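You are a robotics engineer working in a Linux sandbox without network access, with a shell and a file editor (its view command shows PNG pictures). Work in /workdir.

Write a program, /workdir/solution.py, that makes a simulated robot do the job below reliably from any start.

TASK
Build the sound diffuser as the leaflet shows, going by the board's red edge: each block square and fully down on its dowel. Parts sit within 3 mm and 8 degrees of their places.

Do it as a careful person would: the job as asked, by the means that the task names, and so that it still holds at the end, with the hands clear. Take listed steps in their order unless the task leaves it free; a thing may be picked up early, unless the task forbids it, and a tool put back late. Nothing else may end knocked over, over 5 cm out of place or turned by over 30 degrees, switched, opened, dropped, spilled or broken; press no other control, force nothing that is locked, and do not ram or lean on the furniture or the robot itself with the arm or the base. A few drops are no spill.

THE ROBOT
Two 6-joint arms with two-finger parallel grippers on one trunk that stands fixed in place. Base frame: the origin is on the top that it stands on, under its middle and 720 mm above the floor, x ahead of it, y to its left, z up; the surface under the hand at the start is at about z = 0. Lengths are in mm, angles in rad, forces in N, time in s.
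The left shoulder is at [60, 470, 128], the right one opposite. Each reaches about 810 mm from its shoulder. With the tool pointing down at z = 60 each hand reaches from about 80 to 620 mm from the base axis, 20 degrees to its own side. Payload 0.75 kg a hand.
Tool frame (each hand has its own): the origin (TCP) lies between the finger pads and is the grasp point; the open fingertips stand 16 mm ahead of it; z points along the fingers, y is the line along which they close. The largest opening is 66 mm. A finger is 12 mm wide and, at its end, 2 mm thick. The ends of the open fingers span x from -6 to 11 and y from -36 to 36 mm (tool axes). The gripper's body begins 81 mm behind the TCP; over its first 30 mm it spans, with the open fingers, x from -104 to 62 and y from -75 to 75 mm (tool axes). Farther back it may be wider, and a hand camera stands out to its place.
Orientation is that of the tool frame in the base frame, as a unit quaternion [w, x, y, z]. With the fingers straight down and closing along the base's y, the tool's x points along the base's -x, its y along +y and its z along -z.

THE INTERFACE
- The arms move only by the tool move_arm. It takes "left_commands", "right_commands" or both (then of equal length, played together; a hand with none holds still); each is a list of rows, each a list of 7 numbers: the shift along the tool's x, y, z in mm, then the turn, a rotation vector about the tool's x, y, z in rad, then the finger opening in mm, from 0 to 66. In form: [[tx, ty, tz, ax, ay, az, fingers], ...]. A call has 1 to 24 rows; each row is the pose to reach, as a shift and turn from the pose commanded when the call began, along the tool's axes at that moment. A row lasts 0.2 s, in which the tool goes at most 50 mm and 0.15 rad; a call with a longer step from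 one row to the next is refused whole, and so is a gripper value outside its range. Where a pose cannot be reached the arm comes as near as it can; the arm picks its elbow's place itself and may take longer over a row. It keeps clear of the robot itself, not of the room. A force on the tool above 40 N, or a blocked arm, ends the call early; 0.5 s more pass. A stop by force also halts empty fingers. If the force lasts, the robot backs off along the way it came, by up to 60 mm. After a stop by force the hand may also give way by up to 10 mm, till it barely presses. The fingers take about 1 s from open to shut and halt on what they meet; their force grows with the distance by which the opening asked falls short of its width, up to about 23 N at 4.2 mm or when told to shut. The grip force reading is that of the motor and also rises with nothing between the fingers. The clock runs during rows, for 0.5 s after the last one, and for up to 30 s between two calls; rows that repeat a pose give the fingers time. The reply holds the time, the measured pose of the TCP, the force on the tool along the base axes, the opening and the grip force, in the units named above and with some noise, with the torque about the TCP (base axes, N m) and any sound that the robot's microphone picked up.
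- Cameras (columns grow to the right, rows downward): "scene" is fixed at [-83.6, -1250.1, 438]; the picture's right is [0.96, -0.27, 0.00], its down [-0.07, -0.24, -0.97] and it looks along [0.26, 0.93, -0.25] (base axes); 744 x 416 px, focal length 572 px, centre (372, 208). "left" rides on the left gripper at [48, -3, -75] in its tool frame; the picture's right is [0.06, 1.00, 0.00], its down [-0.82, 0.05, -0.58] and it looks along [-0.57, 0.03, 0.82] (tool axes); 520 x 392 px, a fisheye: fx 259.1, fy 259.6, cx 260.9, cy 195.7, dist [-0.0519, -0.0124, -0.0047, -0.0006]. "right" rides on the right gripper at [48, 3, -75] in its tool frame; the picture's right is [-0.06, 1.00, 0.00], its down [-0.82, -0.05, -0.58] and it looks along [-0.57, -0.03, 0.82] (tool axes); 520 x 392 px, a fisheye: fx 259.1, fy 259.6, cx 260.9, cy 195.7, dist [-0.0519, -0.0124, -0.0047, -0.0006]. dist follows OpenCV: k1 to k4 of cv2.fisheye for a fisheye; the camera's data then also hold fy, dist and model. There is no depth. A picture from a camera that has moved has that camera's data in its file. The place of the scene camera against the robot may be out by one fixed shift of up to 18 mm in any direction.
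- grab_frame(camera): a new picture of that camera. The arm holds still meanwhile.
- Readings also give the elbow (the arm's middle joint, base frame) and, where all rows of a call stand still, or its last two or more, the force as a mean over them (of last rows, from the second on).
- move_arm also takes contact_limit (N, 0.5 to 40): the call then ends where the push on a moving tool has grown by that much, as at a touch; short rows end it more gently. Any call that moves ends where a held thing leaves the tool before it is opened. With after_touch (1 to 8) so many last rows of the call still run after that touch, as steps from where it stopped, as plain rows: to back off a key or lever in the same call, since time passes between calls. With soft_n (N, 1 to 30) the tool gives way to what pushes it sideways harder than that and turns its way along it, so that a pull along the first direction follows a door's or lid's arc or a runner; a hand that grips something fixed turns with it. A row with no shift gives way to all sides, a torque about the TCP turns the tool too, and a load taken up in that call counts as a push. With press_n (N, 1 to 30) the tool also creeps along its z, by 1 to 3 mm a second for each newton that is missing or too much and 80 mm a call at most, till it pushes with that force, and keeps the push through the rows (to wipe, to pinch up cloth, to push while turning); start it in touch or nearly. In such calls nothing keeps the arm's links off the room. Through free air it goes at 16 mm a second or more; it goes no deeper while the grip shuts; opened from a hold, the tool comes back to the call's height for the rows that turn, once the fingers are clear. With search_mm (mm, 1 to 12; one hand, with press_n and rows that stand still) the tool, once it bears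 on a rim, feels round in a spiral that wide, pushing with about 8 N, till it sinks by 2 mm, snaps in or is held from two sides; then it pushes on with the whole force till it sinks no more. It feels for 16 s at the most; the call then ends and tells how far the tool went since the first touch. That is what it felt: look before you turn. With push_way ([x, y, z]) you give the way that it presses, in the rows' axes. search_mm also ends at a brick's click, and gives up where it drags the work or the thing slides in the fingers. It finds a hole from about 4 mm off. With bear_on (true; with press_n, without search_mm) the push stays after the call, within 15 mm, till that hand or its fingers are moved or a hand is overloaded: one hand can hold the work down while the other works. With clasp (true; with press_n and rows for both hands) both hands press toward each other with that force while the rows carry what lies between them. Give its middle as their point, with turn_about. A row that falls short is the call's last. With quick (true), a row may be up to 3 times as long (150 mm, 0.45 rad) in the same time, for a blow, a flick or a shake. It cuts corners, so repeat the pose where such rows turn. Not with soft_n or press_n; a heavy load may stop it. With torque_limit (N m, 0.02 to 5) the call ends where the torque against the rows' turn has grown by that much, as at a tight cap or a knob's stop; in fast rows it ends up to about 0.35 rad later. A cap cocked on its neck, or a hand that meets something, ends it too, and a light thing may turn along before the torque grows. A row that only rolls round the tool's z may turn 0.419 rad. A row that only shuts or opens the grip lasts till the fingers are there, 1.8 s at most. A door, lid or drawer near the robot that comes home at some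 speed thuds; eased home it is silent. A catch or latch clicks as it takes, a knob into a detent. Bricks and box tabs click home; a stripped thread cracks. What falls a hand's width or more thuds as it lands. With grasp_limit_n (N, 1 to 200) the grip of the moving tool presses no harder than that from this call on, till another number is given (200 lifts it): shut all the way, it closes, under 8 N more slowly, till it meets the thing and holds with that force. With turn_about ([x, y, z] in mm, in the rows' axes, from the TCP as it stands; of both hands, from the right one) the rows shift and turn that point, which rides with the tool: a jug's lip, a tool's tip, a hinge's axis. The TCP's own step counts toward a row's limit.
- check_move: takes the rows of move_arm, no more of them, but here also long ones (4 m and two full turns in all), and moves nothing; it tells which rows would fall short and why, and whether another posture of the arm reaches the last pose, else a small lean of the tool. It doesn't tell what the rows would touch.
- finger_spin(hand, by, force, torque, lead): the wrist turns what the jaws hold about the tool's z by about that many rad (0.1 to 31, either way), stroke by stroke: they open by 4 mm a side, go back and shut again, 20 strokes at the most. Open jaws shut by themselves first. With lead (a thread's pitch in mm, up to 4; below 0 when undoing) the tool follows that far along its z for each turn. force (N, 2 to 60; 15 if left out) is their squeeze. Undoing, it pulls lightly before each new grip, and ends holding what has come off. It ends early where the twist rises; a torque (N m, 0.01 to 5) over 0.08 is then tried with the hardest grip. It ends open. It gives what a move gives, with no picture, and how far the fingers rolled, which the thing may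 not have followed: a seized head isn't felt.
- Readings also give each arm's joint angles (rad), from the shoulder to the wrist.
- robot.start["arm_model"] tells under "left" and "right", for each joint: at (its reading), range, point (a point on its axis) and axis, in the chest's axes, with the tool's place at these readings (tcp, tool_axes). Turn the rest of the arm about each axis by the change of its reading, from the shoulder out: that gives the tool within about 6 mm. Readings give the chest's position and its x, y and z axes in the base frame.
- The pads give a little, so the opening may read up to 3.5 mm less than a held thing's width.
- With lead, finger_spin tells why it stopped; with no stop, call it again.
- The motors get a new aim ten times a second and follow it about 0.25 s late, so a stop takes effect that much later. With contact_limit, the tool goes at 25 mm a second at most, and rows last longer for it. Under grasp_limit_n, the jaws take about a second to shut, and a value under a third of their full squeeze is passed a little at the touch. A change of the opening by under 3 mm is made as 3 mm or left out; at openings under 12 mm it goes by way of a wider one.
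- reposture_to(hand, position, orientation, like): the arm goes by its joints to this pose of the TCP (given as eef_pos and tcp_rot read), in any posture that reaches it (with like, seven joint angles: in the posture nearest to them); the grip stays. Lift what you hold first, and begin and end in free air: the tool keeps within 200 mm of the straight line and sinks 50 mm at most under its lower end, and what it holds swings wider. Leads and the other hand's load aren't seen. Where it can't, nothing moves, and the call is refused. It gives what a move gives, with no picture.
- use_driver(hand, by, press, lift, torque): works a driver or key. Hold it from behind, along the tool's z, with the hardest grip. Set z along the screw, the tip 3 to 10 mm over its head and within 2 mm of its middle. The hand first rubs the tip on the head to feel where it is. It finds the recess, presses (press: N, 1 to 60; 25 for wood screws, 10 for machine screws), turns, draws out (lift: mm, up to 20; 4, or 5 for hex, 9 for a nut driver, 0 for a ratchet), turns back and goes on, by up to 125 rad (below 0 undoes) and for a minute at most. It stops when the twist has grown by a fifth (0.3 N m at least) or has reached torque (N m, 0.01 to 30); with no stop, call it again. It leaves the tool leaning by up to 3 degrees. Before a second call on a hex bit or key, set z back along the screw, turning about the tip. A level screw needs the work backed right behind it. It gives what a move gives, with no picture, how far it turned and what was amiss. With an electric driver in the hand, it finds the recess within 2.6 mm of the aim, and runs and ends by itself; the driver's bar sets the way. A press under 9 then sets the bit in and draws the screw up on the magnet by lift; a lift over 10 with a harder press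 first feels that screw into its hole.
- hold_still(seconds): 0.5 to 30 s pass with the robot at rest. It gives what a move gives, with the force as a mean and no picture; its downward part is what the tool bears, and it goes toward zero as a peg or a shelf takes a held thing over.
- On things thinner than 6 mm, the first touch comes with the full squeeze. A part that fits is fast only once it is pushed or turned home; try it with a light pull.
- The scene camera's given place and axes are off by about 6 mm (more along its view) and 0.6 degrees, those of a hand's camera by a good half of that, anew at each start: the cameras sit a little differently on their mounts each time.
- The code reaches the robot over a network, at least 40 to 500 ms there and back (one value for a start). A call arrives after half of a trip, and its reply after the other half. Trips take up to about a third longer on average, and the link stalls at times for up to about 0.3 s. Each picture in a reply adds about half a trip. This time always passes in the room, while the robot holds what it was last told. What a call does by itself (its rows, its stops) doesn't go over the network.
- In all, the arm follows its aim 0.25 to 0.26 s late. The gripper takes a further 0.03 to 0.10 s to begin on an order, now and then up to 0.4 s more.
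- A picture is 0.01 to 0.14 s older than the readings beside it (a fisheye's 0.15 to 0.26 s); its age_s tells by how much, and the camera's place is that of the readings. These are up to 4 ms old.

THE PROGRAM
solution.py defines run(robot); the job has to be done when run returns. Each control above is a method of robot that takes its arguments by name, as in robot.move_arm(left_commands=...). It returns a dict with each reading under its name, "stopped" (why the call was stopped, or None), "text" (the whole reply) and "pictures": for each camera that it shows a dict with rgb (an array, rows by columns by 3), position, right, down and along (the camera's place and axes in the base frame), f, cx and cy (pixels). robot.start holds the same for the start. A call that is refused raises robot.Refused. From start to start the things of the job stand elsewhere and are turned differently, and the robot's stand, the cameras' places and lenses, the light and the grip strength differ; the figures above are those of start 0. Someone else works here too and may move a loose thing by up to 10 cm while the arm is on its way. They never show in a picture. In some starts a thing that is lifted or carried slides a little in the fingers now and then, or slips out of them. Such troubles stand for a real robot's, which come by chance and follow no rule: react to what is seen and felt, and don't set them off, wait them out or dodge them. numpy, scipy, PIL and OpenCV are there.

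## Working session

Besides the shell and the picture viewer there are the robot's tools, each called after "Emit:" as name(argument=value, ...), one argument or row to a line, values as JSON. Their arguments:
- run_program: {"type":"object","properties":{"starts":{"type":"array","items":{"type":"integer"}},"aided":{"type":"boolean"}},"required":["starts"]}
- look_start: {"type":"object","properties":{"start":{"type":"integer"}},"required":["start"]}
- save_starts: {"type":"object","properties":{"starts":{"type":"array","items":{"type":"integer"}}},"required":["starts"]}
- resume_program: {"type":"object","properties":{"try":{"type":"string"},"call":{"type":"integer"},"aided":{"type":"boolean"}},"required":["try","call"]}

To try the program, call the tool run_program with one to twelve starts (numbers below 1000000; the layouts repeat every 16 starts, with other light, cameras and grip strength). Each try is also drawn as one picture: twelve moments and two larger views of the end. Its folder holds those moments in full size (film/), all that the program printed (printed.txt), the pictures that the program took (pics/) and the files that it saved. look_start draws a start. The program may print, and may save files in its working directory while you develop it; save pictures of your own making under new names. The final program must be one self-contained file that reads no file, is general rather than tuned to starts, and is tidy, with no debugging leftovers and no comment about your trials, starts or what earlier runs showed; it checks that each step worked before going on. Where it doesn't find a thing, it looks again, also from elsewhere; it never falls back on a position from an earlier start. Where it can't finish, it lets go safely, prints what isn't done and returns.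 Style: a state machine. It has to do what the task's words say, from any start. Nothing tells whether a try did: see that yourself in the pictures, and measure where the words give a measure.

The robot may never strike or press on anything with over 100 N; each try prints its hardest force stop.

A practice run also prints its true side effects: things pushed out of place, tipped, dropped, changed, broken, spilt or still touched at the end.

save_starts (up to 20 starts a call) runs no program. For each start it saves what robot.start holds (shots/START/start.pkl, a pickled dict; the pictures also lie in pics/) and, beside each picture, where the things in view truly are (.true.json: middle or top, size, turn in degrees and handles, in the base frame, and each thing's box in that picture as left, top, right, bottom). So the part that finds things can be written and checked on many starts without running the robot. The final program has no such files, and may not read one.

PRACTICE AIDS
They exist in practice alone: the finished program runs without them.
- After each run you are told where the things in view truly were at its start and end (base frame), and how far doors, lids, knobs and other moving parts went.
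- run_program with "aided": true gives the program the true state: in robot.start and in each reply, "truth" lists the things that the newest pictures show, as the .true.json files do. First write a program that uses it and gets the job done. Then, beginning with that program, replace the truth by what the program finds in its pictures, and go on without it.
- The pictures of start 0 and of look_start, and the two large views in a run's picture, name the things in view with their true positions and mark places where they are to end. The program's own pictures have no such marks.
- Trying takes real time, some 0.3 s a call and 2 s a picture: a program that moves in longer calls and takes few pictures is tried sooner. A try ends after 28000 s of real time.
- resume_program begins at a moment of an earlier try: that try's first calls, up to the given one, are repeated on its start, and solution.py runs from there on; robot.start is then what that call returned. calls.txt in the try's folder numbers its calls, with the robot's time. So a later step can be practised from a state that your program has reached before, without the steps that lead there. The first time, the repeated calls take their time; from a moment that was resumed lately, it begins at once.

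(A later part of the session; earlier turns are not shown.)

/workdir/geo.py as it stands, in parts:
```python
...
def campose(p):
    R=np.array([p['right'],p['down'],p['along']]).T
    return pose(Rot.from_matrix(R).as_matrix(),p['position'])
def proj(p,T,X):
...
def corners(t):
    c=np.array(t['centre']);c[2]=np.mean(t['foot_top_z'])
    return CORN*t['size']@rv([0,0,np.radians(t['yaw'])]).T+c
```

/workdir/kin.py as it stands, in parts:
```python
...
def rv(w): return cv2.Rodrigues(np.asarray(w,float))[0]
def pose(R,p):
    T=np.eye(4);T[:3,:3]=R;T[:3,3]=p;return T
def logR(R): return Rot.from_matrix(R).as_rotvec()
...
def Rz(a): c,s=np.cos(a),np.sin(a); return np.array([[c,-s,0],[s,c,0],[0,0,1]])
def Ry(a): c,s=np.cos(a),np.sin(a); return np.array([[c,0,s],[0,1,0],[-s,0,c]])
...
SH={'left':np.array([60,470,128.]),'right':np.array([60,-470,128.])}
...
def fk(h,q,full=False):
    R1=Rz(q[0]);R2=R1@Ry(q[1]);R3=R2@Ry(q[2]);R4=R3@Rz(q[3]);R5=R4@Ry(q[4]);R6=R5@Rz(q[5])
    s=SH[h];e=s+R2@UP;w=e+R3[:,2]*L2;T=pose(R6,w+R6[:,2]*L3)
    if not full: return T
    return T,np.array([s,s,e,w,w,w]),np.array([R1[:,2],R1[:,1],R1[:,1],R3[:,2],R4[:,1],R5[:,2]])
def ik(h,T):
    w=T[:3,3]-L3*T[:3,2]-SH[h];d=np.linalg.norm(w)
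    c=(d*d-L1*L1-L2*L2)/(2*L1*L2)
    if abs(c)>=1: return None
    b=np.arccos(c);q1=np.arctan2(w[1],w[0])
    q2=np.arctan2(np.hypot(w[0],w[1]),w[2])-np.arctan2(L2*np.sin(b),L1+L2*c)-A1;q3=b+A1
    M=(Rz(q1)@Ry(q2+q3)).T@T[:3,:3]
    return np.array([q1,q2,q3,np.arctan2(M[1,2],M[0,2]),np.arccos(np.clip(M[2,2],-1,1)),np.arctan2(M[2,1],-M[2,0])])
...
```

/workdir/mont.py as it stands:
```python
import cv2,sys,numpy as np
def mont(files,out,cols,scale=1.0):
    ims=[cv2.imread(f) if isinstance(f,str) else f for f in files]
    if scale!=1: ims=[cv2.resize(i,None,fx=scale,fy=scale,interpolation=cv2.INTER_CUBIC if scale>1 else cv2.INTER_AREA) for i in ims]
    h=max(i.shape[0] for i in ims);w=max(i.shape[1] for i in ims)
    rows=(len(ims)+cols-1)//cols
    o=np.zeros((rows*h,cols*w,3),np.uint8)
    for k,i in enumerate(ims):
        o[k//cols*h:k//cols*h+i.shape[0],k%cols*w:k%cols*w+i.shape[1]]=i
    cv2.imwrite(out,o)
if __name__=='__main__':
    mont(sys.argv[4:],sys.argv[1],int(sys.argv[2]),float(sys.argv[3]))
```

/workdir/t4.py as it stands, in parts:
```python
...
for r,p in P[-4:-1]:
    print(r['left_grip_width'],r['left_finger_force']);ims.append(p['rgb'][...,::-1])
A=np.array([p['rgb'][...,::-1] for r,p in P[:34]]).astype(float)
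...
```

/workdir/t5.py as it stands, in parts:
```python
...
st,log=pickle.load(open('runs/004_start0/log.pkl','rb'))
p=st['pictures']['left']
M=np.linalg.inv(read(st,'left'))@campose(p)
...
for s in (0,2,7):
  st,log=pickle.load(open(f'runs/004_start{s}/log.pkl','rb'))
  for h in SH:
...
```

```bash
cd /workdir && cat > vis.py <<'E'
from kin import *
from scipy.optimize import least_squares
YELLOW,BLUE,ORANGE,BROWN,RED,FLOOR,DOWEL,GREY,PAPER=range(9)
HEIGHT={YELLOW:30,BLUE:55,ORANGE:80,BROWN:105}
PALETTE={YELLOW:[(252,205,100),(250,235,160),(190,140,65),(100,68,32)],
BLUE:[(71,92,137),(29,35,38),(50,75,115),(100,140,210),(40,52,62)],
ORANGE:[(249,128,50),(126,52,20),(200,80,28),(250,170,110),(80,30,12)],
BROWN:[(102,65,45),(53,31,21),(80,46,32),(32,18,13),(130,90,70)],
RED:[(255,86,67),(200,45,35),(110,25,18)],
FLOOR:[(159,132,92),(96,73,45),(200,175,135),(130,105,70)],
DOWEL:[(255,238,128),(222,171,79),(150,105,40)],
GREY:[(59,51,39),(126,121,110),(38,31,27),(190,189,191),(85,80,72),(20,17,15),(100,98,98)],
PAPER:[(250,250,245)]}
def feat(rgb):
    l=np.log(np.asarray(rgb,np.float32)+12)
    return np.stack([l.mean(-1)*3,(l[...,0]-l[...,1])*14,(l[...,1]-l[...,2])*11],-1)
def classify(rgb):
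    f=feat(rgb).reshape(-1,3);out=[]
    for k in range(9):
        s=feat(PALETTE[k]);out.append(np.exp(-.5*np.minimum(((f**2).sum(1)[:,None]-2*f@s.T+(s**2).sum(1)),150)).sum(1)+1e-6)
    o=np.stack(out,-1);return (o/o.sum(-1,keepdims=True)).reshape(*np.shape(rgb)[:-1],9).astype(np.float32)
def apply(T,X): return X@T[:3,:3].T+T[:3,3]
def inv(T): return pose(T[:3,:3].T,-T[:3,:3].T@T[:3,3])
def moved(T,tw,c):
    R=rv(tw[3:]);return pose(R,c-R@c+tw[:3])@T
def campose(p): return pose(Rot.from_matrix(np.array([p['right'],p['down'],p['along']]).T).as_matrix(),p['position'])
def mount(h):
    s=1 if h=='right' else -1;a=np.arctan2(.575,.8182)
    return pose(Rz(s*.06)@Ry(-a)@Rz(np.pi/2),[47.9,s*2.88,-74.9])
FINGER=np.array([[10,0,16],[-3,0,16],[10,3,16],[30,0,-47],[30,24,-47],[30,30,-65],[30,0,-65],[-23,5,-59],[-23,5,-76],[20,60,-74],[25,60,-55],[-23,40,-76]],float)
class View:
    def __init__(s,p,M=None,opening=66,gain=1):
        s.f=np.array([p['f'],p['fy']]);s.c=np.array([p['cx'],p['cy']]);s.k=p['dist']
        s.rgb=p['rgb'].astype(np.float32)*np.float32(gain);s.T=campose(p);s.M=M
        s.prob=classify(cv2.GaussianBlur(s.rgb,(0,0),.7))
        H,W=s.rgb.shape[:2]
        m=np.zeros((H,W),np.uint8);cv2.circle(m,(int(s.c[0]),int(s.c[1])),255,1,-1);m[:2]=m[-2:]=0
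        for sg in(1,-1):
            F=(FINGER+[0,opening/2,0])*[1,sg,1]
            t=np.linspace(0,1,12)[:,None]
            f=np.zeros_like(m)
            for a in F:
                for b in F:
                    u=s.pix(apply(inv(M),np.r_[a+(b-a)*t,b+(F[0]-b)*t,F[0]+(a-F[0])*t]))
                    cv2.fillPoly(f,[np.round(u).astype(np.int32)],1)
            m[cv2.dilate(f,np.ones((13,13),np.uint8))>0]=0
        s.free=m>0
    def pix(s,c):
        r=np.hypot(c[...,0],c[...,1])+1e-9;th=np.arctan2(r,c[...,2]);k=s.k;t2=np.minimum(th,1.3)**2
        return c[...,:2]*(th*(1+t2*(k[0]+t2*(k[1]+t2*(k[2]+t2*k[3]))))/r)[...,None]*s.f+s.c
    def project(s,X): return s.pix((X-s.T[:3,3])@s.T[:3,:3])
    def rays(s,u):
        x=(u-s.c)/s.f;d=np.hypot(x[...,0],x[...,1])+1e-9;th=np.linspace(0,1.3,300);k=s.k;t2=th*th
        a=np.interp(d,th*(1+t2*(k[0]+t2*(k[1]+t2*(k[2]+t2*k[3])))),th)
        return np.concatenate([x*(np.sin(a)/d)[...,None],np.cos(a)[...,None]],-1)@s.T[:3,:3].T
    def sees(s,u):
        H,W=s.free.shape;i=np.round(u).astype(int)
        return s.free[np.clip(i[...,1],0,H-1),np.clip(i[...,0],0,W-1)]
class Box:
    def __init__(s,kind,T,size,owner=None): s.kind=kind;s.T=T;s.half=np.array(size)/2;s.owner=owner
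def cast(o,D,boxes):
    R=np.array([b.T[:3,:3] for b in boxes]);C=np.array([b.T[:3,3] for b in boxes]);Hf=np.array([b.half for b in boxes])[:,None]
    ol=np.einsum('bi,bij->bj',o-C,R)[:,None];dl=1/(D@R+1e-12)
    mid=-ol*dl;w=Hf*np.abs(dl)
    near=(mid-w).max(2);far=(mid+w).min(2)
    near[(near>far)|(near<0)]=np.inf
    i=near.argmin(0);t=near.min(0);return np.where(np.isfinite(t),i,-1),t
def samples(v,boxes,gap=5):
    o=v.T[:3,3];L=[];Tn=[];I=[]
    for i,b in enumerate(boxes):
        e=apply(inv(b.T),o);dist=np.linalg.norm(e)
        if (b.T[:3,3]-o)@v.T[:3,2]<0.2*dist and b.half.max()<60: continue
        if b.kind==DOWEL:
            a=np.arctan2(e[1],e[0]);steep=np.hypot(e[0],e[1])/dist
            az=np.radians([90,90,-90,-90,135,180,-135])+a;z=np.array([.3,-.3,.3,-.3,.75,.75,.75])
            L.append(np.c_[np.cos(az),np.sin(az),z]);Tn.append(np.c_[-np.sin(az),np.cos(az),0*z]@b.T[:3,:3].T);I+=[i]*7
            continue
        for a in range(3):
            j,k=(a+1)%3,(a+2)%3
            for sj in(1,-1):
                for sk in(1,-1):
                    if e[j]*sj<b.half[j] and e[k]*sk<b.half[k]: continue
                    m=np.zeros(3);m[j]=sj;m[k]=sk;d=m*b.half-e;n=np.linalg.norm(d)
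                    n=int(2*b.half[a]*260*np.sqrt(1-(d[a]/n)**2)/n/gap)
                    if n<1: continue
                    n=min(n,60);x=np.tile(m,(n,1));x[:,a]=(np.arange(n)+1)/(n+1)*2-1
                    L.append(x);Tn.append(np.tile(b.T[:3,a],(n,1)));I+=[i]*n
    return np.concatenate(L),np.concatenate(Tn),np.array(I)
def world(boxes,L,I):
    R=np.array([b.T[:3,:3]*b.half for b in boxes]);C=np.array([b.T[:3,3] for b in boxes])
    return np.einsum('nij,nj->ni',R[I],L)+C[I]
def grab(im,U): return cv2.remap(im,U.astype(np.float32),None,cv2.INTER_LINEAR,borderMode=cv2.BORDER_REPLICATE)
class Edges: pass
def edges(v,boxes,reach,gap=5):
    o=v.T[:3,3];L,Tn,I=samples(v,boxes,gap);X=world(boxes,L,I);u=v.project(X)
    t=v.project(X+Tn*.1)-u;t/=np.linalg.norm(t,axis=1)[:,None]+1e-12;n=t[:,::-1]*[1,-1]
    k=v.sees(u+3*n)&v.sees(u-3*n);L,I,X,u,t,n=L[k],I[k],X[k],u[k],t[k],n[k]
    if len(I)==0: return None
    kinds=np.array([b.kind for b in boxes]+[GREY]);solid=[i for i,b in enumerate(boxes) if b.kind!=DOWEL];sb=[boxes[i] for i in solid];solid=np.array(solid+[-1])
    d=np.linalg.norm(X-o,axis=1);N=len(I)
    hit,dep=cast(o,np.r_[(X-o)/d[:,None],v.rays(u-.6*n),v.rays(u+.6*n),v.rays(u-2.5*n),v.rays(u+2.5*n)],sb);hit=solid[hit].reshape(5,N);dep=dep.reshape(5,N)
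    ka,kb=kinds[hit[1]],kinds[hit[2]]
    k=(dep[0]>d-1)&(ka==kinds[hit[3]])&(kb==kinds[hit[4]])
    dw=kinds[I]==DOWEL
    if dw.any():
        out=((v.project(world(boxes,L*[1.2,1.2,1],I))-u)*n).sum(1)>0
        ka=np.where(dw&out,DOWEL,ka);kb=np.where(dw&~out,DOWEL,kb)
    k&=(ka!=kb)|((ka<RED)&(reach<=3))
    if reach>6: k&=~dw
    E=Edges();E.L,E.I,E.X,E.u,t,E.n,E.ka,E.kb=[a[k] for a in(L,I,X,u,t,n,ka,kb)]
    if not k.any(): return None
    w=3;s=np.arange(-reach-w-1,reach+w+2);U=E.u[:,None]+s[None,:,None]*E.n[:,None];N=len(U);ar=np.arange(N)
    C=sum(grab(v.rgb,U+a*t[:,None]) for a in(-1.5,0,1.5))/3
    P=np.concatenate([grab(v.prob[...,a:a+3],U) for a in(0,3,6)],-1)
    pa,pb=P[ar,:,E.ka],P[ar,:,E.kb]
    for kk,pp in((E.ka,pa),(E.kb,pb)):
        pp+=P[...,YELLOW]*(kk==DOWEL)[:,None]+P[...,DOWEL]*(kk==YELLOW)[:,None]
    tot=pa+pb+.02;pa=pa/tot;pb=pb/tot
    m=len(s);sl=lambda A,a:A[:,w+a:m-w+a]
    side=lambda A,g:(sl(A,g)+sl(A,2*g)+sl(A,3*g))/3
    step=np.clip(((side(pa,-1)-side(pa,1))+(side(pb,1)-side(pb,-1)))/2,0,1)
    dirn=side(C,1)-side(C,-1);con=np.linalg.norm(dirn,axis=2)
    g=np.linalg.norm(sl(C,1)-sl(C,-1),axis=2)
    same=E.ka==E.kb
    rel=g/(sl(C,0).mean(2)+25)
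    peak=(g[:,1:-1]>=g[:,:-2])&(g[:,1:-1]>=g[:,2:])
    sc=(np.where(same[:,None],.5,step)*rel/(rel+.12))[:,1:-1]*peak
    j=(sc*(1-.3*(s[w+1:m-w-1]/reach)**2)).argmax(1);E.q=sc[ar,j]
    a,b,c=g[ar,j],g[ar,j+1],g[ar,j+2]
    E.r=j-reach+np.clip(.5*(a-c)/np.minimum(a-2*b+c,-1e-6),-.5,.5)
    E.w=np.clip((E.q-.15)/.35,0,1);E.target=E.u+E.r[:,None]*E.n
    return E
def grad(v,E): return np.stack([((v.project(E.X+.01*e)-v.project(E.X))*E.n).sum(1)*100 for e in np.eye(3)],1)
def fitcam(v,boxes,reaches=(12,8,5,3,2),sp=5,sr=.05,centre=None):
    T0=v.T.copy();x=np.zeros(6);c=centre if centre is not None else T0[:3,3];Wp=np.diag([1/sp**2]*3+[1/sr**2]*3)
    for reach in reaches:
        E=edges(v,boxes,reach)
        if E is None: return None,None
        for it in range(4):
            g=grad(v,E);J=-np.c_[g,np.cross(E.X-c-x[:3],g)];r=((E.target-v.project(E.X))*E.n).sum(1)
            sg=max(reach/4,.5);w=E.w/(1+(r/sg)**2)/(sg*sg*4)
            H=J.T@(J*w[:,None]);x+=np.linalg.solve(H+Wp,J.T@(w*r)-Wp@x);v.T=moved(T0,x,c)
    E.res=r;return E,H
def board(T,d):
    pitch,fz,tz,wd,gx,gy,dh,dr=d;a=2*pitch+gx;b=2.5*pitch+gy
    B=[Box(RED,T@pose(np.eye(3),[-a-wd/2,0,tz/2]),[wd,2*b,tz]),Box(GREY,T@pose(np.eye(3),[a+wd/2,0,tz/2]),[wd,2*b,tz]),Box(FLOOR,T@pose(np.eye(3),[0,0,fz/2]),[2*a,2*b,fz])]
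    B+=[Box(GREY,T@pose(np.eye(3),[0,s*(b+wd/2),tz/2]),[2*(a+wd),wd,tz]) for s in(1,-1)]
    for r in range(4):
        for c in range(5):
            if (r,c) not in((0,3),(2,1)): B.append(Box(DOWEL,T@pose(np.eye(3),[(r-1.5)*pitch,(2-c)*pitch,fz+dh/2]),[2*dr,2*dr,dh]))
    return B
def truthboxes(th):
    K={v:k for k,v in HEIGHT.items()}
    return [Box(K[int(t['size'][2])],pose(Rz(np.radians(t['yaw'])),[*t['centre'][:2],np.mean(t['foot_top_z'])]),t['size']) for t in th]
COL=np.array([(0,230,255),(255,80,0),(0,120,255),(30,50,120),(0,0,255),(130,180,200),(0,255,150),(90,90,90),(255,255,255)],np.float32)
def draw(v,E,sc=2):
    im=np.clip(v.rgb[...,::-1],0,255).astype(np.uint8).copy();im[~v.free]=im[~v.free]*.6+[40,0,0]
    im=cv2.resize(im,None,fx=sc,fy=sc,interpolation=cv2.INTER_CUBIC)
    if E is not None:
      for a,b,w,n in zip(v.project(E.X),E.target,E.w,E.n):
        e=(b-a)@n
        cv2.circle(im,tuple(((a+.5)*sc*16-8).astype(int).tolist()),20,(0,0,255) if w<.1 else (0,255,0) if abs(e)<1 else (255,0,255),-1,cv2.LINE_AA,4)
    return im
E
cat > t6.py <<'E'
from vis import *
from mont import mont
import time
np.set_printoptions(precision=2,suppress=True,linewidth=200)
def coarse(v,B,c):
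    X=np.concatenate([apply(b.T,b.half*np.array([[x,y,z] for x in(-.6,.6) for y in(-.6,.6) for z in(-.5,.8)])) for b in B]);K=np.repeat([b.kind for b in B],8)
    P=cv2.GaussianBlur(np.ascontiguousarray(v.prob[...,:4]),(0,0),2);P[...,0]+=v.prob[...,DOWEL];P[~v.free]=.35
    a=np.radians(np.arange(-8,8.1,1));W=np.stack(np.meshgrid(a,a,a),-1).reshape(-1,3);R=Rot.from_rotvec(W).as_matrix()
    u=np.round(v.project((X-c)@R+c)).astype(int)
    S=P[np.clip(u[...,1],0,391),np.clip(u[...,0],0,519),K].sum(1)
    v.T=moved(v.T,np.r_[0,0,0,W[S.argmax()]],c)
out={}
for s in (0,2,7):
  st,log=pickle.load(open(f'runs/004_start{s}/log.pkl','rb'));B=truthboxes(st['truth']);ims=[]
  for i,l in enumerate(log):
    if l[0]=='pic' and l[1] in SH:
        h=l[1];r=log[i-1][3];t=time.time()
        v=View(l[3]['pictures'][h],mount(h),r[h+'_grip_width']);T0=v.T@inv(v.M)
        coarse(v,B,T0[:3,3]);E,H=fitcam(v,B,centre=T0[:3,3])
        if E is None: continue
        T=v.T@inv(v.M);good=((np.abs(E.res)<1)&(E.w>.1))
        out[s,i]=(h,T0,T,H,good.sum(),good.mean())
        if s==0 and i<50: print(s,i,h,good.sum(),good.mean().round(2),T[:3,3]-T0[:3,3],np.degrees(logR(T[:3,:3]@T0[:3,:3].T)),np.degrees(logR(T0[:3,:3].T@T[:3,:3])),round(time.time()-t,2))
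        if s==0 and i in(4,12,20): ims+=[draw(v,E),cv2.resize((v.prob@COL).astype(np.uint8),None,fx=2,fy=2)]
  if s==0: mont(ims,'v/a.png',2,.85)
pickle.dump(out,open('cal1.pkl','wb'))
E
python3 t6.py
```

```text
0 4 left 244 0.81 [ 0.69  1.78 -0.68] [-0.96  2.14  3.61] [ 1.04  1.79 -3.77] 0.42
0 6 left 204 0.84 [ 0.99  2.97 -0.51] [-0.96  2.24  3.47] [ 0.9   1.98 -3.64] 0.41
0 8 left 304 0.83 [-1.18  4.74 -0.33] [-0.39  1.16  3.06] [ 2.01 -0.53 -2.56] 0.35
0 10 left 202 0.82 [-1.8   1.52 -0.08] [-0.45  1.72  3.58] [ 2.44 -0.15 -3.17] 0.32
0 12 left 220 0.85 [-0.13 -0.99 -0.4 ] [-1.16  1.74  3.69] [ 1.56  1.21 -3.75] 0.32
0 14 left 227 0.84 [-0.22  5.53 -1.49] [-0.73  0.76  2.91] [ 1.89 -0.88 -2.29] 0.32
0 16 left 134 0.86 [ 1.41  3.11 -0.91] [-0.63  2.14  3.12] [-0.53  2.19 -3.11] 0.3
0 18 left 236 0.79 [-0.1   2.78  1.36] [0.14 2.03 3.21] [ 0.61  1.98 -3.18] 0.32
0 20 left 162 0.76 [-1.21  1.29  0.44] [-0.18  1.66  3.11] [ 2.34  0.64 -2.56] 0.32
0 22 left 139 0.74 [-0.09  0.73 -0.93] [-0.51  0.93  2.9 ] [ 2.08  0.04 -2.28] 0.34
0 24 left 247 0.84 [-0.75  5.44  0.01] [0.05 0.65 3.04] [ 2.03 -0.03 -2.36] 0.32
0 26 left 114 0.81 [ 2.25 -0.95  1.03] [-0.78  2.21  2.89] [ 0.55  2.3  -2.87] 0.31
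0 28 left 151 0.77 [2.12 3.3  0.32] [-0.58  2.47  2.9 ] [ 0.94  2.33 -2.91] 0.31
0 30 left 133 0.8 [0.   2.92 1.66] [0.36 1.56 3.03] [ 1.16  1.56 -2.82] 0.31
0 32 left 219 0.77 [-0.02  2.71  0.37] [-0.61  2.61  3.48] [ 1.8   0.65 -3.96] 0.34
0 34 left 210 0.76 [-0.51  3.24  0.53] [-0.15  2.22  3.51] [ 1.7   1.1  -3.63] 0.34
0 36 left 145 0.75 [ 1.2   4.26 -0.36] [-0.58  2.45  3.08] [ 1.4   1.28 -3.49] 0.31
0 38 left 204 0.75 [ 2.55  5.53 -1.92] [-0.94  1.75  3.76] [-0.95  1.86 -3.71] 0.32
0 40 left 185 0.79 [1.94 3.51 0.3 ] [-0.34  2.02  2.98] [ 0.03  2.04 -2.99] 0.32
0 42 left 181 0.76 [0.16 2.8  1.03] [-0.29  2.7   3.2 ] [ 1.49  0.1  -3.93] 0.31
0 44 left 254 0.74 [-0.57  3.56  0.39] [-0.42  2.28  3.42] [ 1.93 -0.7  -3.59] 0.34
0 46 left 168 0.74 [0.5  2.93 0.72] [-0.3   2.63  3.3 ] [ 1.55  0.43 -3.91] 0.36
0 48 left 242 0.84 [ 1.28  3.75 -0.93] [-0.35  2.18  3.68] [ 0.03  1.93 -3.83] 0.34
```

View /workdir/v/a.png

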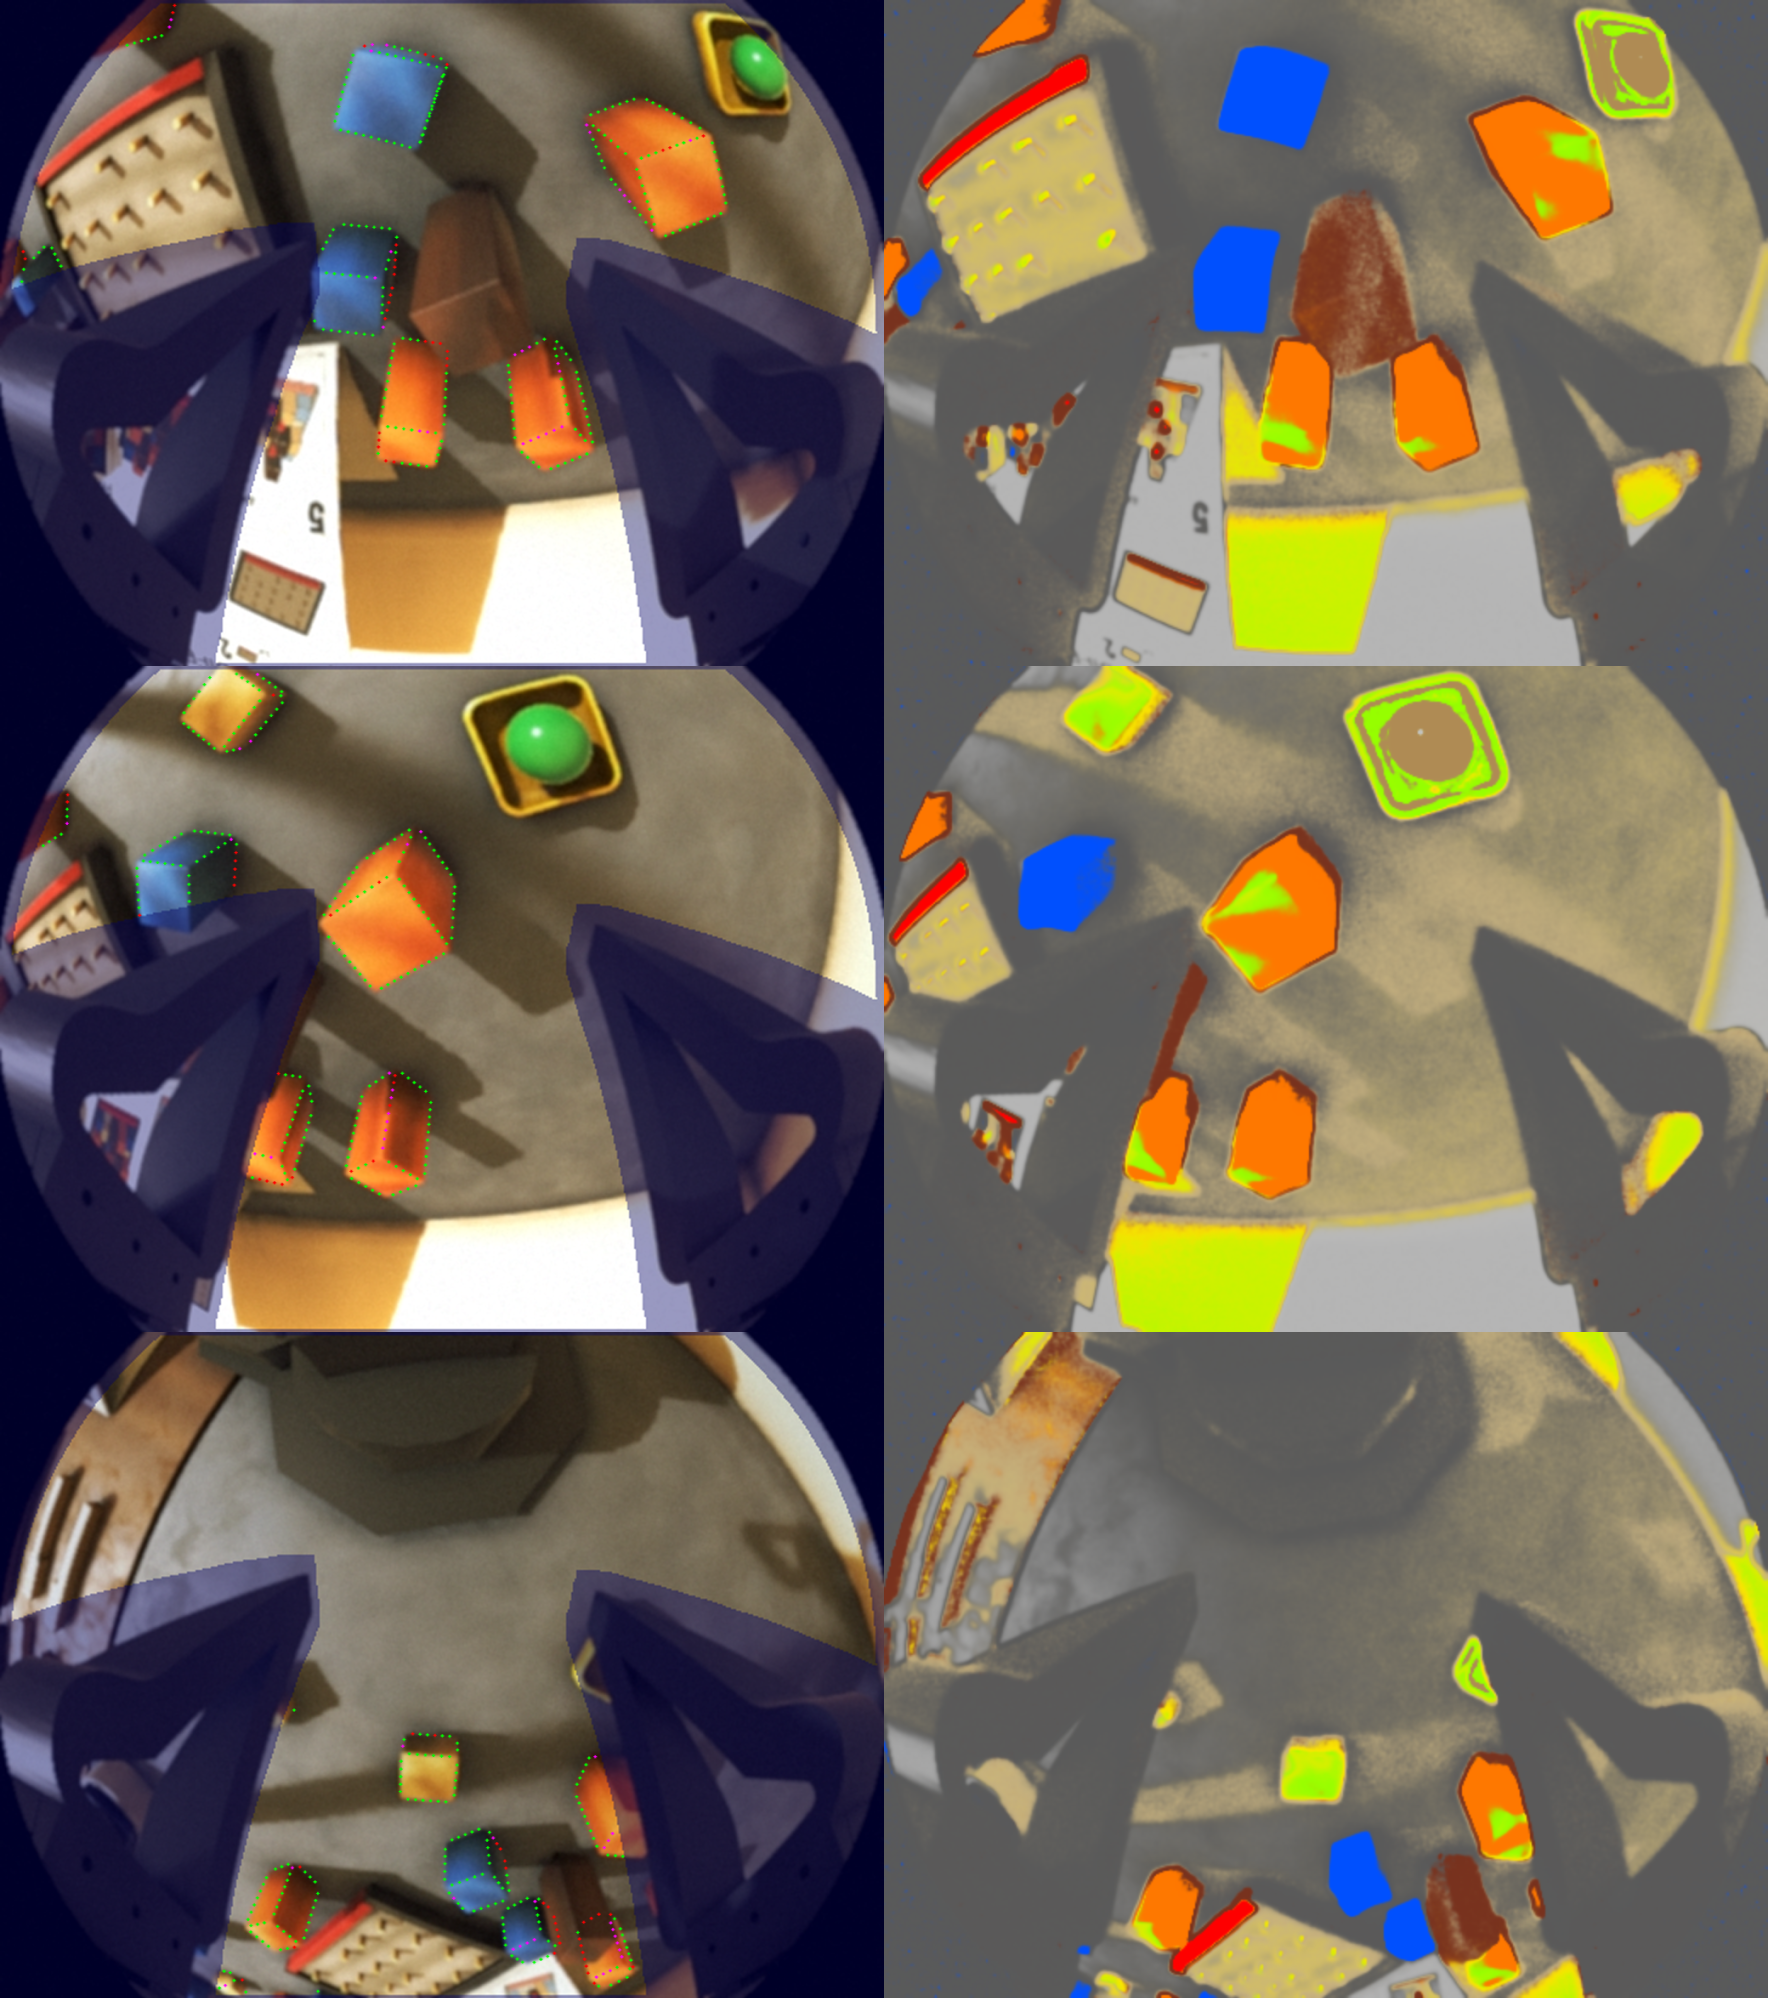

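```bash
cd /workdir && sed -i 's/,\[20,60,-74\],\[25,60,-55\],\[-23,40,-76\]\]/,[12,60,-74],[15,45,-58],[-23,40,-76]]/' vis.py && cat > t7.py <<'E'
from vis import *
from mont import mont
import scipy.sparse as sp
np.set_printoptions(precision=2,suppress=True,linewidth=200)
cal=pickle.load(open('cal1.pkl','rb'));out={};scenes={}
for s in (0,2,7):
  st,log=pickle.load(open(f'runs/004_start{s}/log.pkl','rb'));B0=truthboxes(st['truth'])
  V=[]
  for (ss,i),(h,T0,T,H,n,fr) in cal.items():
    if ss==s and log[i-1][3][h+'_grip_width']>30:
        v=View(log[i][3]['pictures'][h],mount(h),log[i-1][3][h+'_grip_width']);v.T=T@v.M;v.key=(s,i);v.T0=T0;v.h=h;V.append(v)
  pts=[]
  for v in V[12:34]:
    u=np.argwhere((v.prob[...,RED]>.9)&v.free)[:,::-1];D=v.rays(u);X=v.T[:3,3]+D*((20-v.T[2,3])/D[:,2:]);pts.append(X[(abs(X[:,0]-260)<80)&(abs(X[:,1])<250)])
  pts=np.concatenate(pts);pts=pts[abs(pts[:,0]-np.median(pts[:,0]))<20];k=np.polyfit(pts[:,1],pts[:,0],1);ym=np.percentile(pts[:,1],[.5,99.5]).mean()
  yaw=-np.arctan(k[0]);c=np.array([np.polyval(k,ym),ym])+86*np.array([np.cos(yaw),np.sin(yaw)])
  x=np.r_[c,yaw,40,12,20,10,2,2,14,4,np.zeros(48)]
  def model(x):
    return board(pose(Rz(x[2]),[x[0],x[1],0]),x[3:11])+[Box(b.kind,moved(b.T,np.array([*x[11+3*i:13+3*i],0,0,0,x[13+3*i]/57]),b.T[:3,3]),b.half*2) for i,b in enumerate(B0)]
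  for reach in (8,6,4,3,2,2):
    B=model(x);Bs=[model(x+1e-4*e) for e in np.eye(len(x))];n=len(x);HH=np.zeros((n+6*len(V),)*2);bb=np.zeros(len(HH));Es=[]
    for k,v in enumerate(V):
        E=edges(v,B,reach);g=grad(v,E);Es.append(E)
        J=np.c_[np.stack([((world(b,E.L,E.I)-E.X)*g).sum(1)*1e4 for b in Bs],1),-g,-np.cross(E.X-v.T[:3,3],g)]
        w=E.w/(1+(E.r/max(.5,reach/4))**2);ix=np.r_[:n,n+6*k:n+6*k+6]
        HH[np.ix_(ix,ix)]+=J.T@(J*w[:,None]);bb[ix]+=J.T@(w*E.r)
    pr=np.r_[np.zeros(11),np.ones(48)*300,np.zeros(6*len(V))]
    d=np.linalg.solve(HH+np.diag(pr+1e-2),bb-pr*np.r_[x,np.zeros(6*len(V))]);x+=d[:n]
    for k,v in enumerate(V): v.T=moved(v.T,d[n+6*k:n+6*k+6],v.T[:3,3])
    print(s,reach,x[:11],x[11:].std().round(2),np.median(np.abs(np.concatenate([E.r[E.w>.5] for E in Es]))).round(3))
  for v in V: out[v.key]=(v.h,v.T0,v.T@inv(v.M))
  scenes[s]=model(x)
  if s==0: mont([draw(V[k],edges(V[k],model(x),2))[:600] for k in (14,17,36,66)],'v/a.png',2,.95)
pickle.dump((out,scenes),open('cal2.pkl','wb'))
E
time python3 t7.py
```

```text
0 8 [347.79   0.86   0.    39.58  17.57  24.51  11.48   2.19   1.69  14.     4.  ] 0.09 0.534
0 6 [348.01   0.65   0.    39.94  17.5   24.92  11.55   1.63   0.89  14.7    3.99] 0.09 0.309
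0 4 [348.     0.48   0.    40.02  17.42  25.04  11.53   1.45   0.92  15.2    3.96] 0.08 0.268
0 3 [347.99   0.41   0.    40.03  17.49  25.16  11.53   1.38   1.02  15.41   3.92] 0.07 0.251
0 2 [347.97   0.34   0.    40.03  17.52  25.18  11.54   1.34   1.12  15.52   3.88] 0.06 0.224
0 2 [347.96   0.3    0.    40.04  17.53  25.19  11.54   1.32   1.17  15.59   3.85] 0.05 0.215
2 8 [347.74 -49.77   0.    39.55  17.95  24.63  11.37   2.09   1.75  14.     4.  ] 0.13 0.497
2 6 [347.96 -49.91   0.    39.89  17.7   24.87  11.43   1.55   1.13  14.81   3.9 ] 0.12 0.257
2 4 [347.96 -49.99   0.    39.95  17.7   24.96  11.46   1.42   1.07  15.14   3.88] 0.11 0.218
2 3 [347.99 -50.     0.    39.96  17.75  25.02  11.47   1.38   1.08  15.23   3.87] 0.1 0.216
2 2 [347.97 -50.01   0.    39.96  17.81  25.04  11.5    1.36   1.1   15.3    3.86] 0.09 0.201
2 2 [347.96 -50.02   0.    39.96  17.84  25.05  11.51   1.35   1.11  15.33   3.86] 0.08 0.196
7 8 [347.8   50.24   0.    39.6   16.98  24.82  11.48   2.14   1.73  14.     4.  ] 0.08 0.592
7 6 [347.93  50.26  -0.    39.92  17.28  25.42  11.41   1.66   0.91  14.86   3.97] 0.08 0.327
7 4 [347.89  50.18  -0.    39.99  17.43  25.54  11.39   1.5    0.91  15.2    3.94] 0.07 0.263
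7 3 [347.89  50.19  -0.    40.    17.56  25.53  11.38   1.44   1.    15.35   3.89] 0.07 0.232
7 2 [347.85  50.19  -0.    40.    17.64  25.51  11.37   1.4    1.05  15.46   3.84] 0.05 0.205
7 2 [347.82  50.2   -0.    40.    17.69  25.51  11.37   1.38   1.06  15.52   3.8 ] 0.05 0.195
real	1m35.139s
user	3m6.899s
sys	0m1.141s
```

View /workdir/v/a.png

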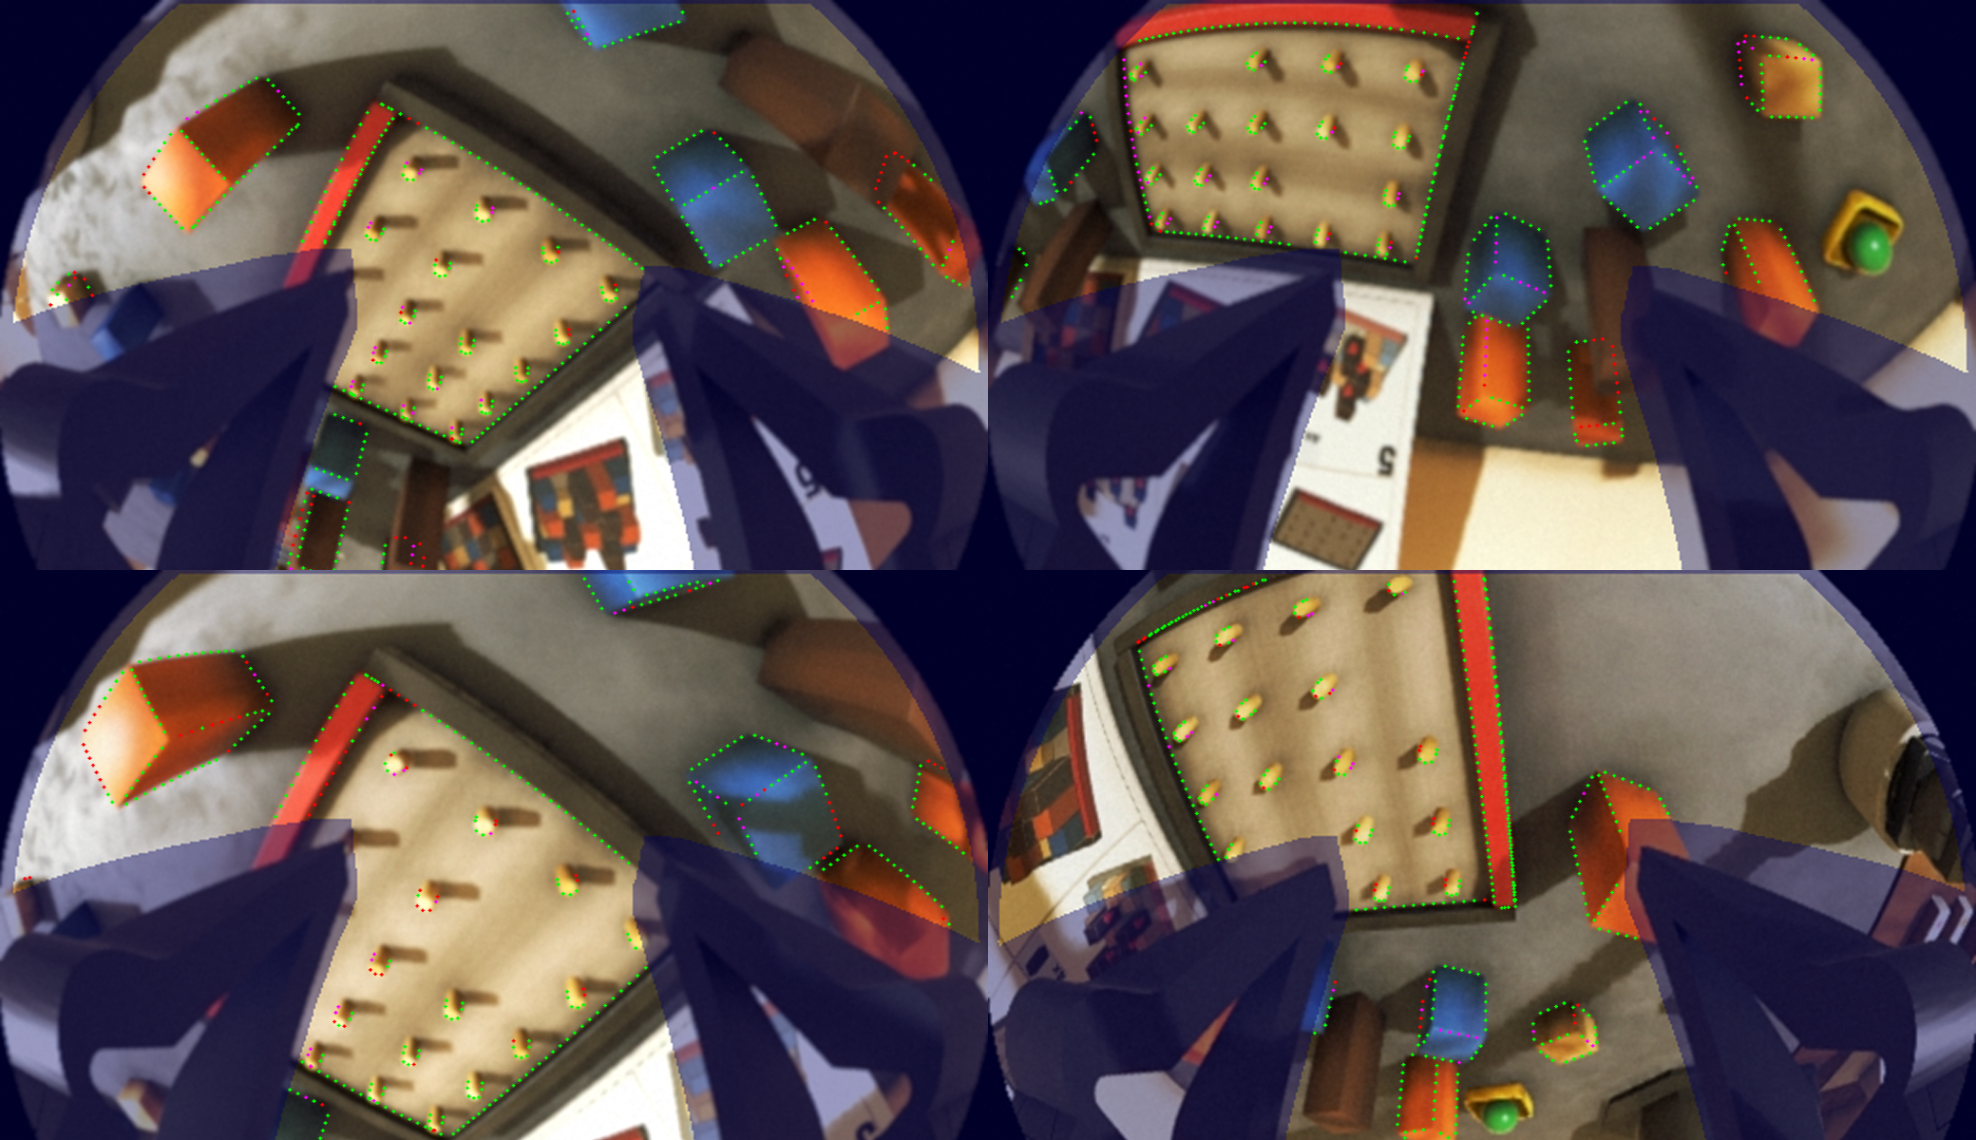

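```bash
cd /workdir && cat > t8.py <<'E'
from vis import *
np.set_printoptions(precision=2,suppress=True,linewidth=200)
out,sc=pickle.load(open('cal2.pkl','rb'))
def skew(v): return np.cross(np.eye(3),v)
def basis(h,T0,name):
    q=ik(h,T0);T,P,A=fk(h,q,True);p=T[:3,3];R=T[:3,:3]
    Jm=np.vstack([np.cross(A,p-P).T,A.T]);Z=np.zeros((3,3));I=np.eye(3)
    com=[(P[1]+P[2])/2,(P[2]+P[3])/2,P[3]+R[:,2]*90-R[:,0]*10]
    tq=np.array([sum(m*np.cross(c-P[j],[0,0,-9.81e-3])@A[j] for m,c,k in zip((.8,.7,.8),com,(1,2,5)) if j<=k) for j in range(6)])
    B={'joint':Jm,'mountp':np.vstack([R,Z]),'mountr':np.vstack([Z,R]),'basep':np.vstack([I,Z]),'baser':np.vstack([-skew(p-P[0]),I]),'sag':(Jm*tq)[:,1:5],'gain':Jm*(q-[0,0,1.4,0,1.6,0]),'sin':np.c_[Jm*np.sin(q),Jm*np.cos(q)],'sign':(Jm*np.tanh(tq/.05))[:,3:],'sin2':np.c_[Jm*np.sin(2*q),Jm*np.cos(2*q)]}
    return np.concatenate([B[n] for n in name],1)
W=np.array([1,1,1,250,250,250])
for s in (0,2,7):
  for h in SH:
    D=[(T0,np.r_[T[:3,3]-T0[:3,3],logR(T[:3,:3]@T0[:3,:3].T)]) for (ss,i),(hh,T0,T) in out.items() if ss==s and hh==h]
    Y=np.array([d[1] for d in D]);print(s,h,'mean',Y.mean(0)*[1,1,1,57,57,57],'std',Y[:34].std(0)*[1,1,1,57,57,57],'backlash',Y[34:].std(0)*[1,1,1,57,57,57])
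    D=D[:35]
    for name in (['joint','mountp','mountr'],['joint','mountp','mountr','sag'],['joint','mountp','mountr','sag','basep','baser'],['joint','mountp','mountr','sag','gain'],['joint','mountp','mountr','sag','sign']):
        A=np.concatenate([basis(h,T0,name)*W[:,None] for T0,y in D]);b=np.concatenate([y*W for T0,y in D])
        n=np.linalg.norm(A,axis=0);x=np.linalg.lstsq(A/n,b,rcond=1e-4)[0]/n;r=(b-A@x).reshape(-1,6)/W*[1,1,1,57,57,57]
        print('   ',name[3:],np.median(abs(r),0)*1.48)
        if name[-1]=='sign': print('      ',x[:6]*57,x[6:9],x[9:]*57)
E
python3 t8.py
```

```text
0 left mean [ 0.14  3.25  0.18 -0.46  2.02  3.34] std [1.17 1.43 0.9  0.36 0.57 0.29] backlash [0.13 0.11 0.15 0.02 0.03 0.02]
    [] [1.16 0.8  0.24 0.16 0.17 0.08]
    ['sag'] [1.06 0.89 0.27 0.17 0.13 0.08]
    ['sag', 'basep', 'baser'] [0.47 0.31 0.22 0.06 0.07 0.05]
    ['sag', 'gain'] [0.81 0.95 0.41 0.18 0.12 0.1 ]
    ['sag', 'sign'] [1.05 0.87 0.26 0.17 0.12 0.07]
       [ 1.1  -0.    0.23 -1.82  0.84 -1.07] [-0.59 -0.51  0.82] [ 0.02  0.17 -1.07 -0.02 -0.08 -0.51  0.38  0.01 -0.   -3.38]
0 right mean [ 0.89 -3.74 -2.37 -1.32  0.06  5.49] std [0.95 1.28 1.67 0.74 1.14 0.24] backlash [0.11 0.08 0.08 0.02 0.03 0.01]
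    [] [0.58 0.74 0.46 0.08 0.1  0.1 ]
    ['sag'] [0.57 0.74 0.36 0.08 0.09 0.1 ]
    ['sag', 'basep', 'baser'] [0.34 0.3  0.24 0.06 0.08 0.09]
    ['sag', 'gain'] [0.6  0.59 0.45 0.1  0.11 0.13]
    ['sag', 'sign'] [0.48 0.72 0.35 0.08 0.09 0.09]
       [-0.27  0.69 -1.09 -0.14  0.82 -2.93] [ 1.57  0.13 -1.61] [ 0.39 -0.11 -2.93 -0.02  0.26  0.04  0.05 -0.09 -0.05  0.72]
2 left mean [2.73 1.38 1.44 0.21 0.17 0.08] std [1.31 2.37 0.54 0.22 0.22 0.05] backlash [0.11 0.14 0.08 0.03 0.03 0.01]
    [] [0.36 0.39 0.39 0.08 0.11 0.05]
    ['sag'] [0.35 0.41 0.42 0.09 0.1  0.05]
    ['sag', 'basep', 'baser'] [0.31 0.32 0.21 0.11 0.09 0.04]
    ['sag', 'gain'] [0.28 0.38 0.43 0.08 0.09 0.05]
    ['sag', 'sign'] [0.34 0.44 0.43 0.09 0.1  0.04]
       [ 0.09 -0.12 -0.04 -0.08 -0.11  0.01] [-1.85  3.16 -2.14] [-0.1   0.32  0.01  0.01  0.07  0.02 -0.1  -0.    0.03 -1.64]
2 right mean [-10.29   2.63   6.25   5.14   3.06   2.21] std [3.14 3.44 3.75 1.19 1.53 0.66] backlash [0.11 0.12 0.16 0.02 0.04 0.04]
    [] [2.26 2.08 2.33 0.27 0.19 0.17]
    ['sag'] [1.93 2.1  1.74 0.24 0.2  0.14]
    ['sag', 'basep', 'baser'] [0.41 0.5  0.57 0.09 0.09 0.08]
    ['sag', 'gain'] [1.27 1.17 1.66 0.33 0.19 0.17]
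    ['sag', 'sign'] [1.97 2.11 1.79 0.26 0.21 0.15]
       [-1.23 -1.78  4.68  5.16 -1.91 -1.66] [ 5.17  2.08 -1.53] [-0.39 -0.41 -1.66  0.05 -1.05  1.    0.32  0.05  0.09 -1.84]
7 left mean [-5.36  5.58  3.42 -0.52  3.41  1.28] std [1.99 4.76 2.28 0.78 0.32 0.47] backlash [0.11 0.14 0.13 0.02 0.01 0.03]
    [] [1.6  1.05 0.37 0.2  0.18 0.08]
    ['sag'] [1.61 1.03 0.4  0.2  0.17 0.08]
    ['sag', 'basep', 'baser'] [0.32 0.34 0.19 0.05 0.08 0.05]
    ['sag', 'gain'] [1.08 1.08 0.42 0.21 0.15 0.09]
    ['sag', 'sign'] [1.68 1.04 0.42 0.19 0.2  0.08]
       [ 1.61  0.18 -1.49 -3.26  1.9   0.32] [ 4.28 -2.45 -1.35] [-0.18  0.2   0.32 -0.02  0.3  -1.12 -0.14  0.15 -0.04 -1.24]
7 right mean [ 3.32 -0.71 -5.26 -3.86 -2.92  3.83] std [1.87 2.24 2.62 0.55 1.24 0.67] backlash [0.2  0.28 0.32 0.05 0.07 0.05]
    [] [2.11 1.73 1.47 0.23 0.24 0.1 ]
    ['sag'] [2.08 1.73 0.86 0.26 0.22 0.09]
    ['sag', 'basep', 'baser'] [0.58 0.3  0.36 0.09 0.15 0.09]
    ['sag', 'gain'] [0.88 0.67 0.54 0.2  0.22 0.23]
    ['sag', 'sign'] [2.06 1.77 0.86 0.26 0.22 0.08]
       [ 1.44  1.73 -1.51 -4.7   1.39 -1.3 ] [0.84 1.01 1.94] [ 0.16  0.28 -1.3  -0.06  0.02 -0.27  0.36  0.01 -0.02  0.62]
```

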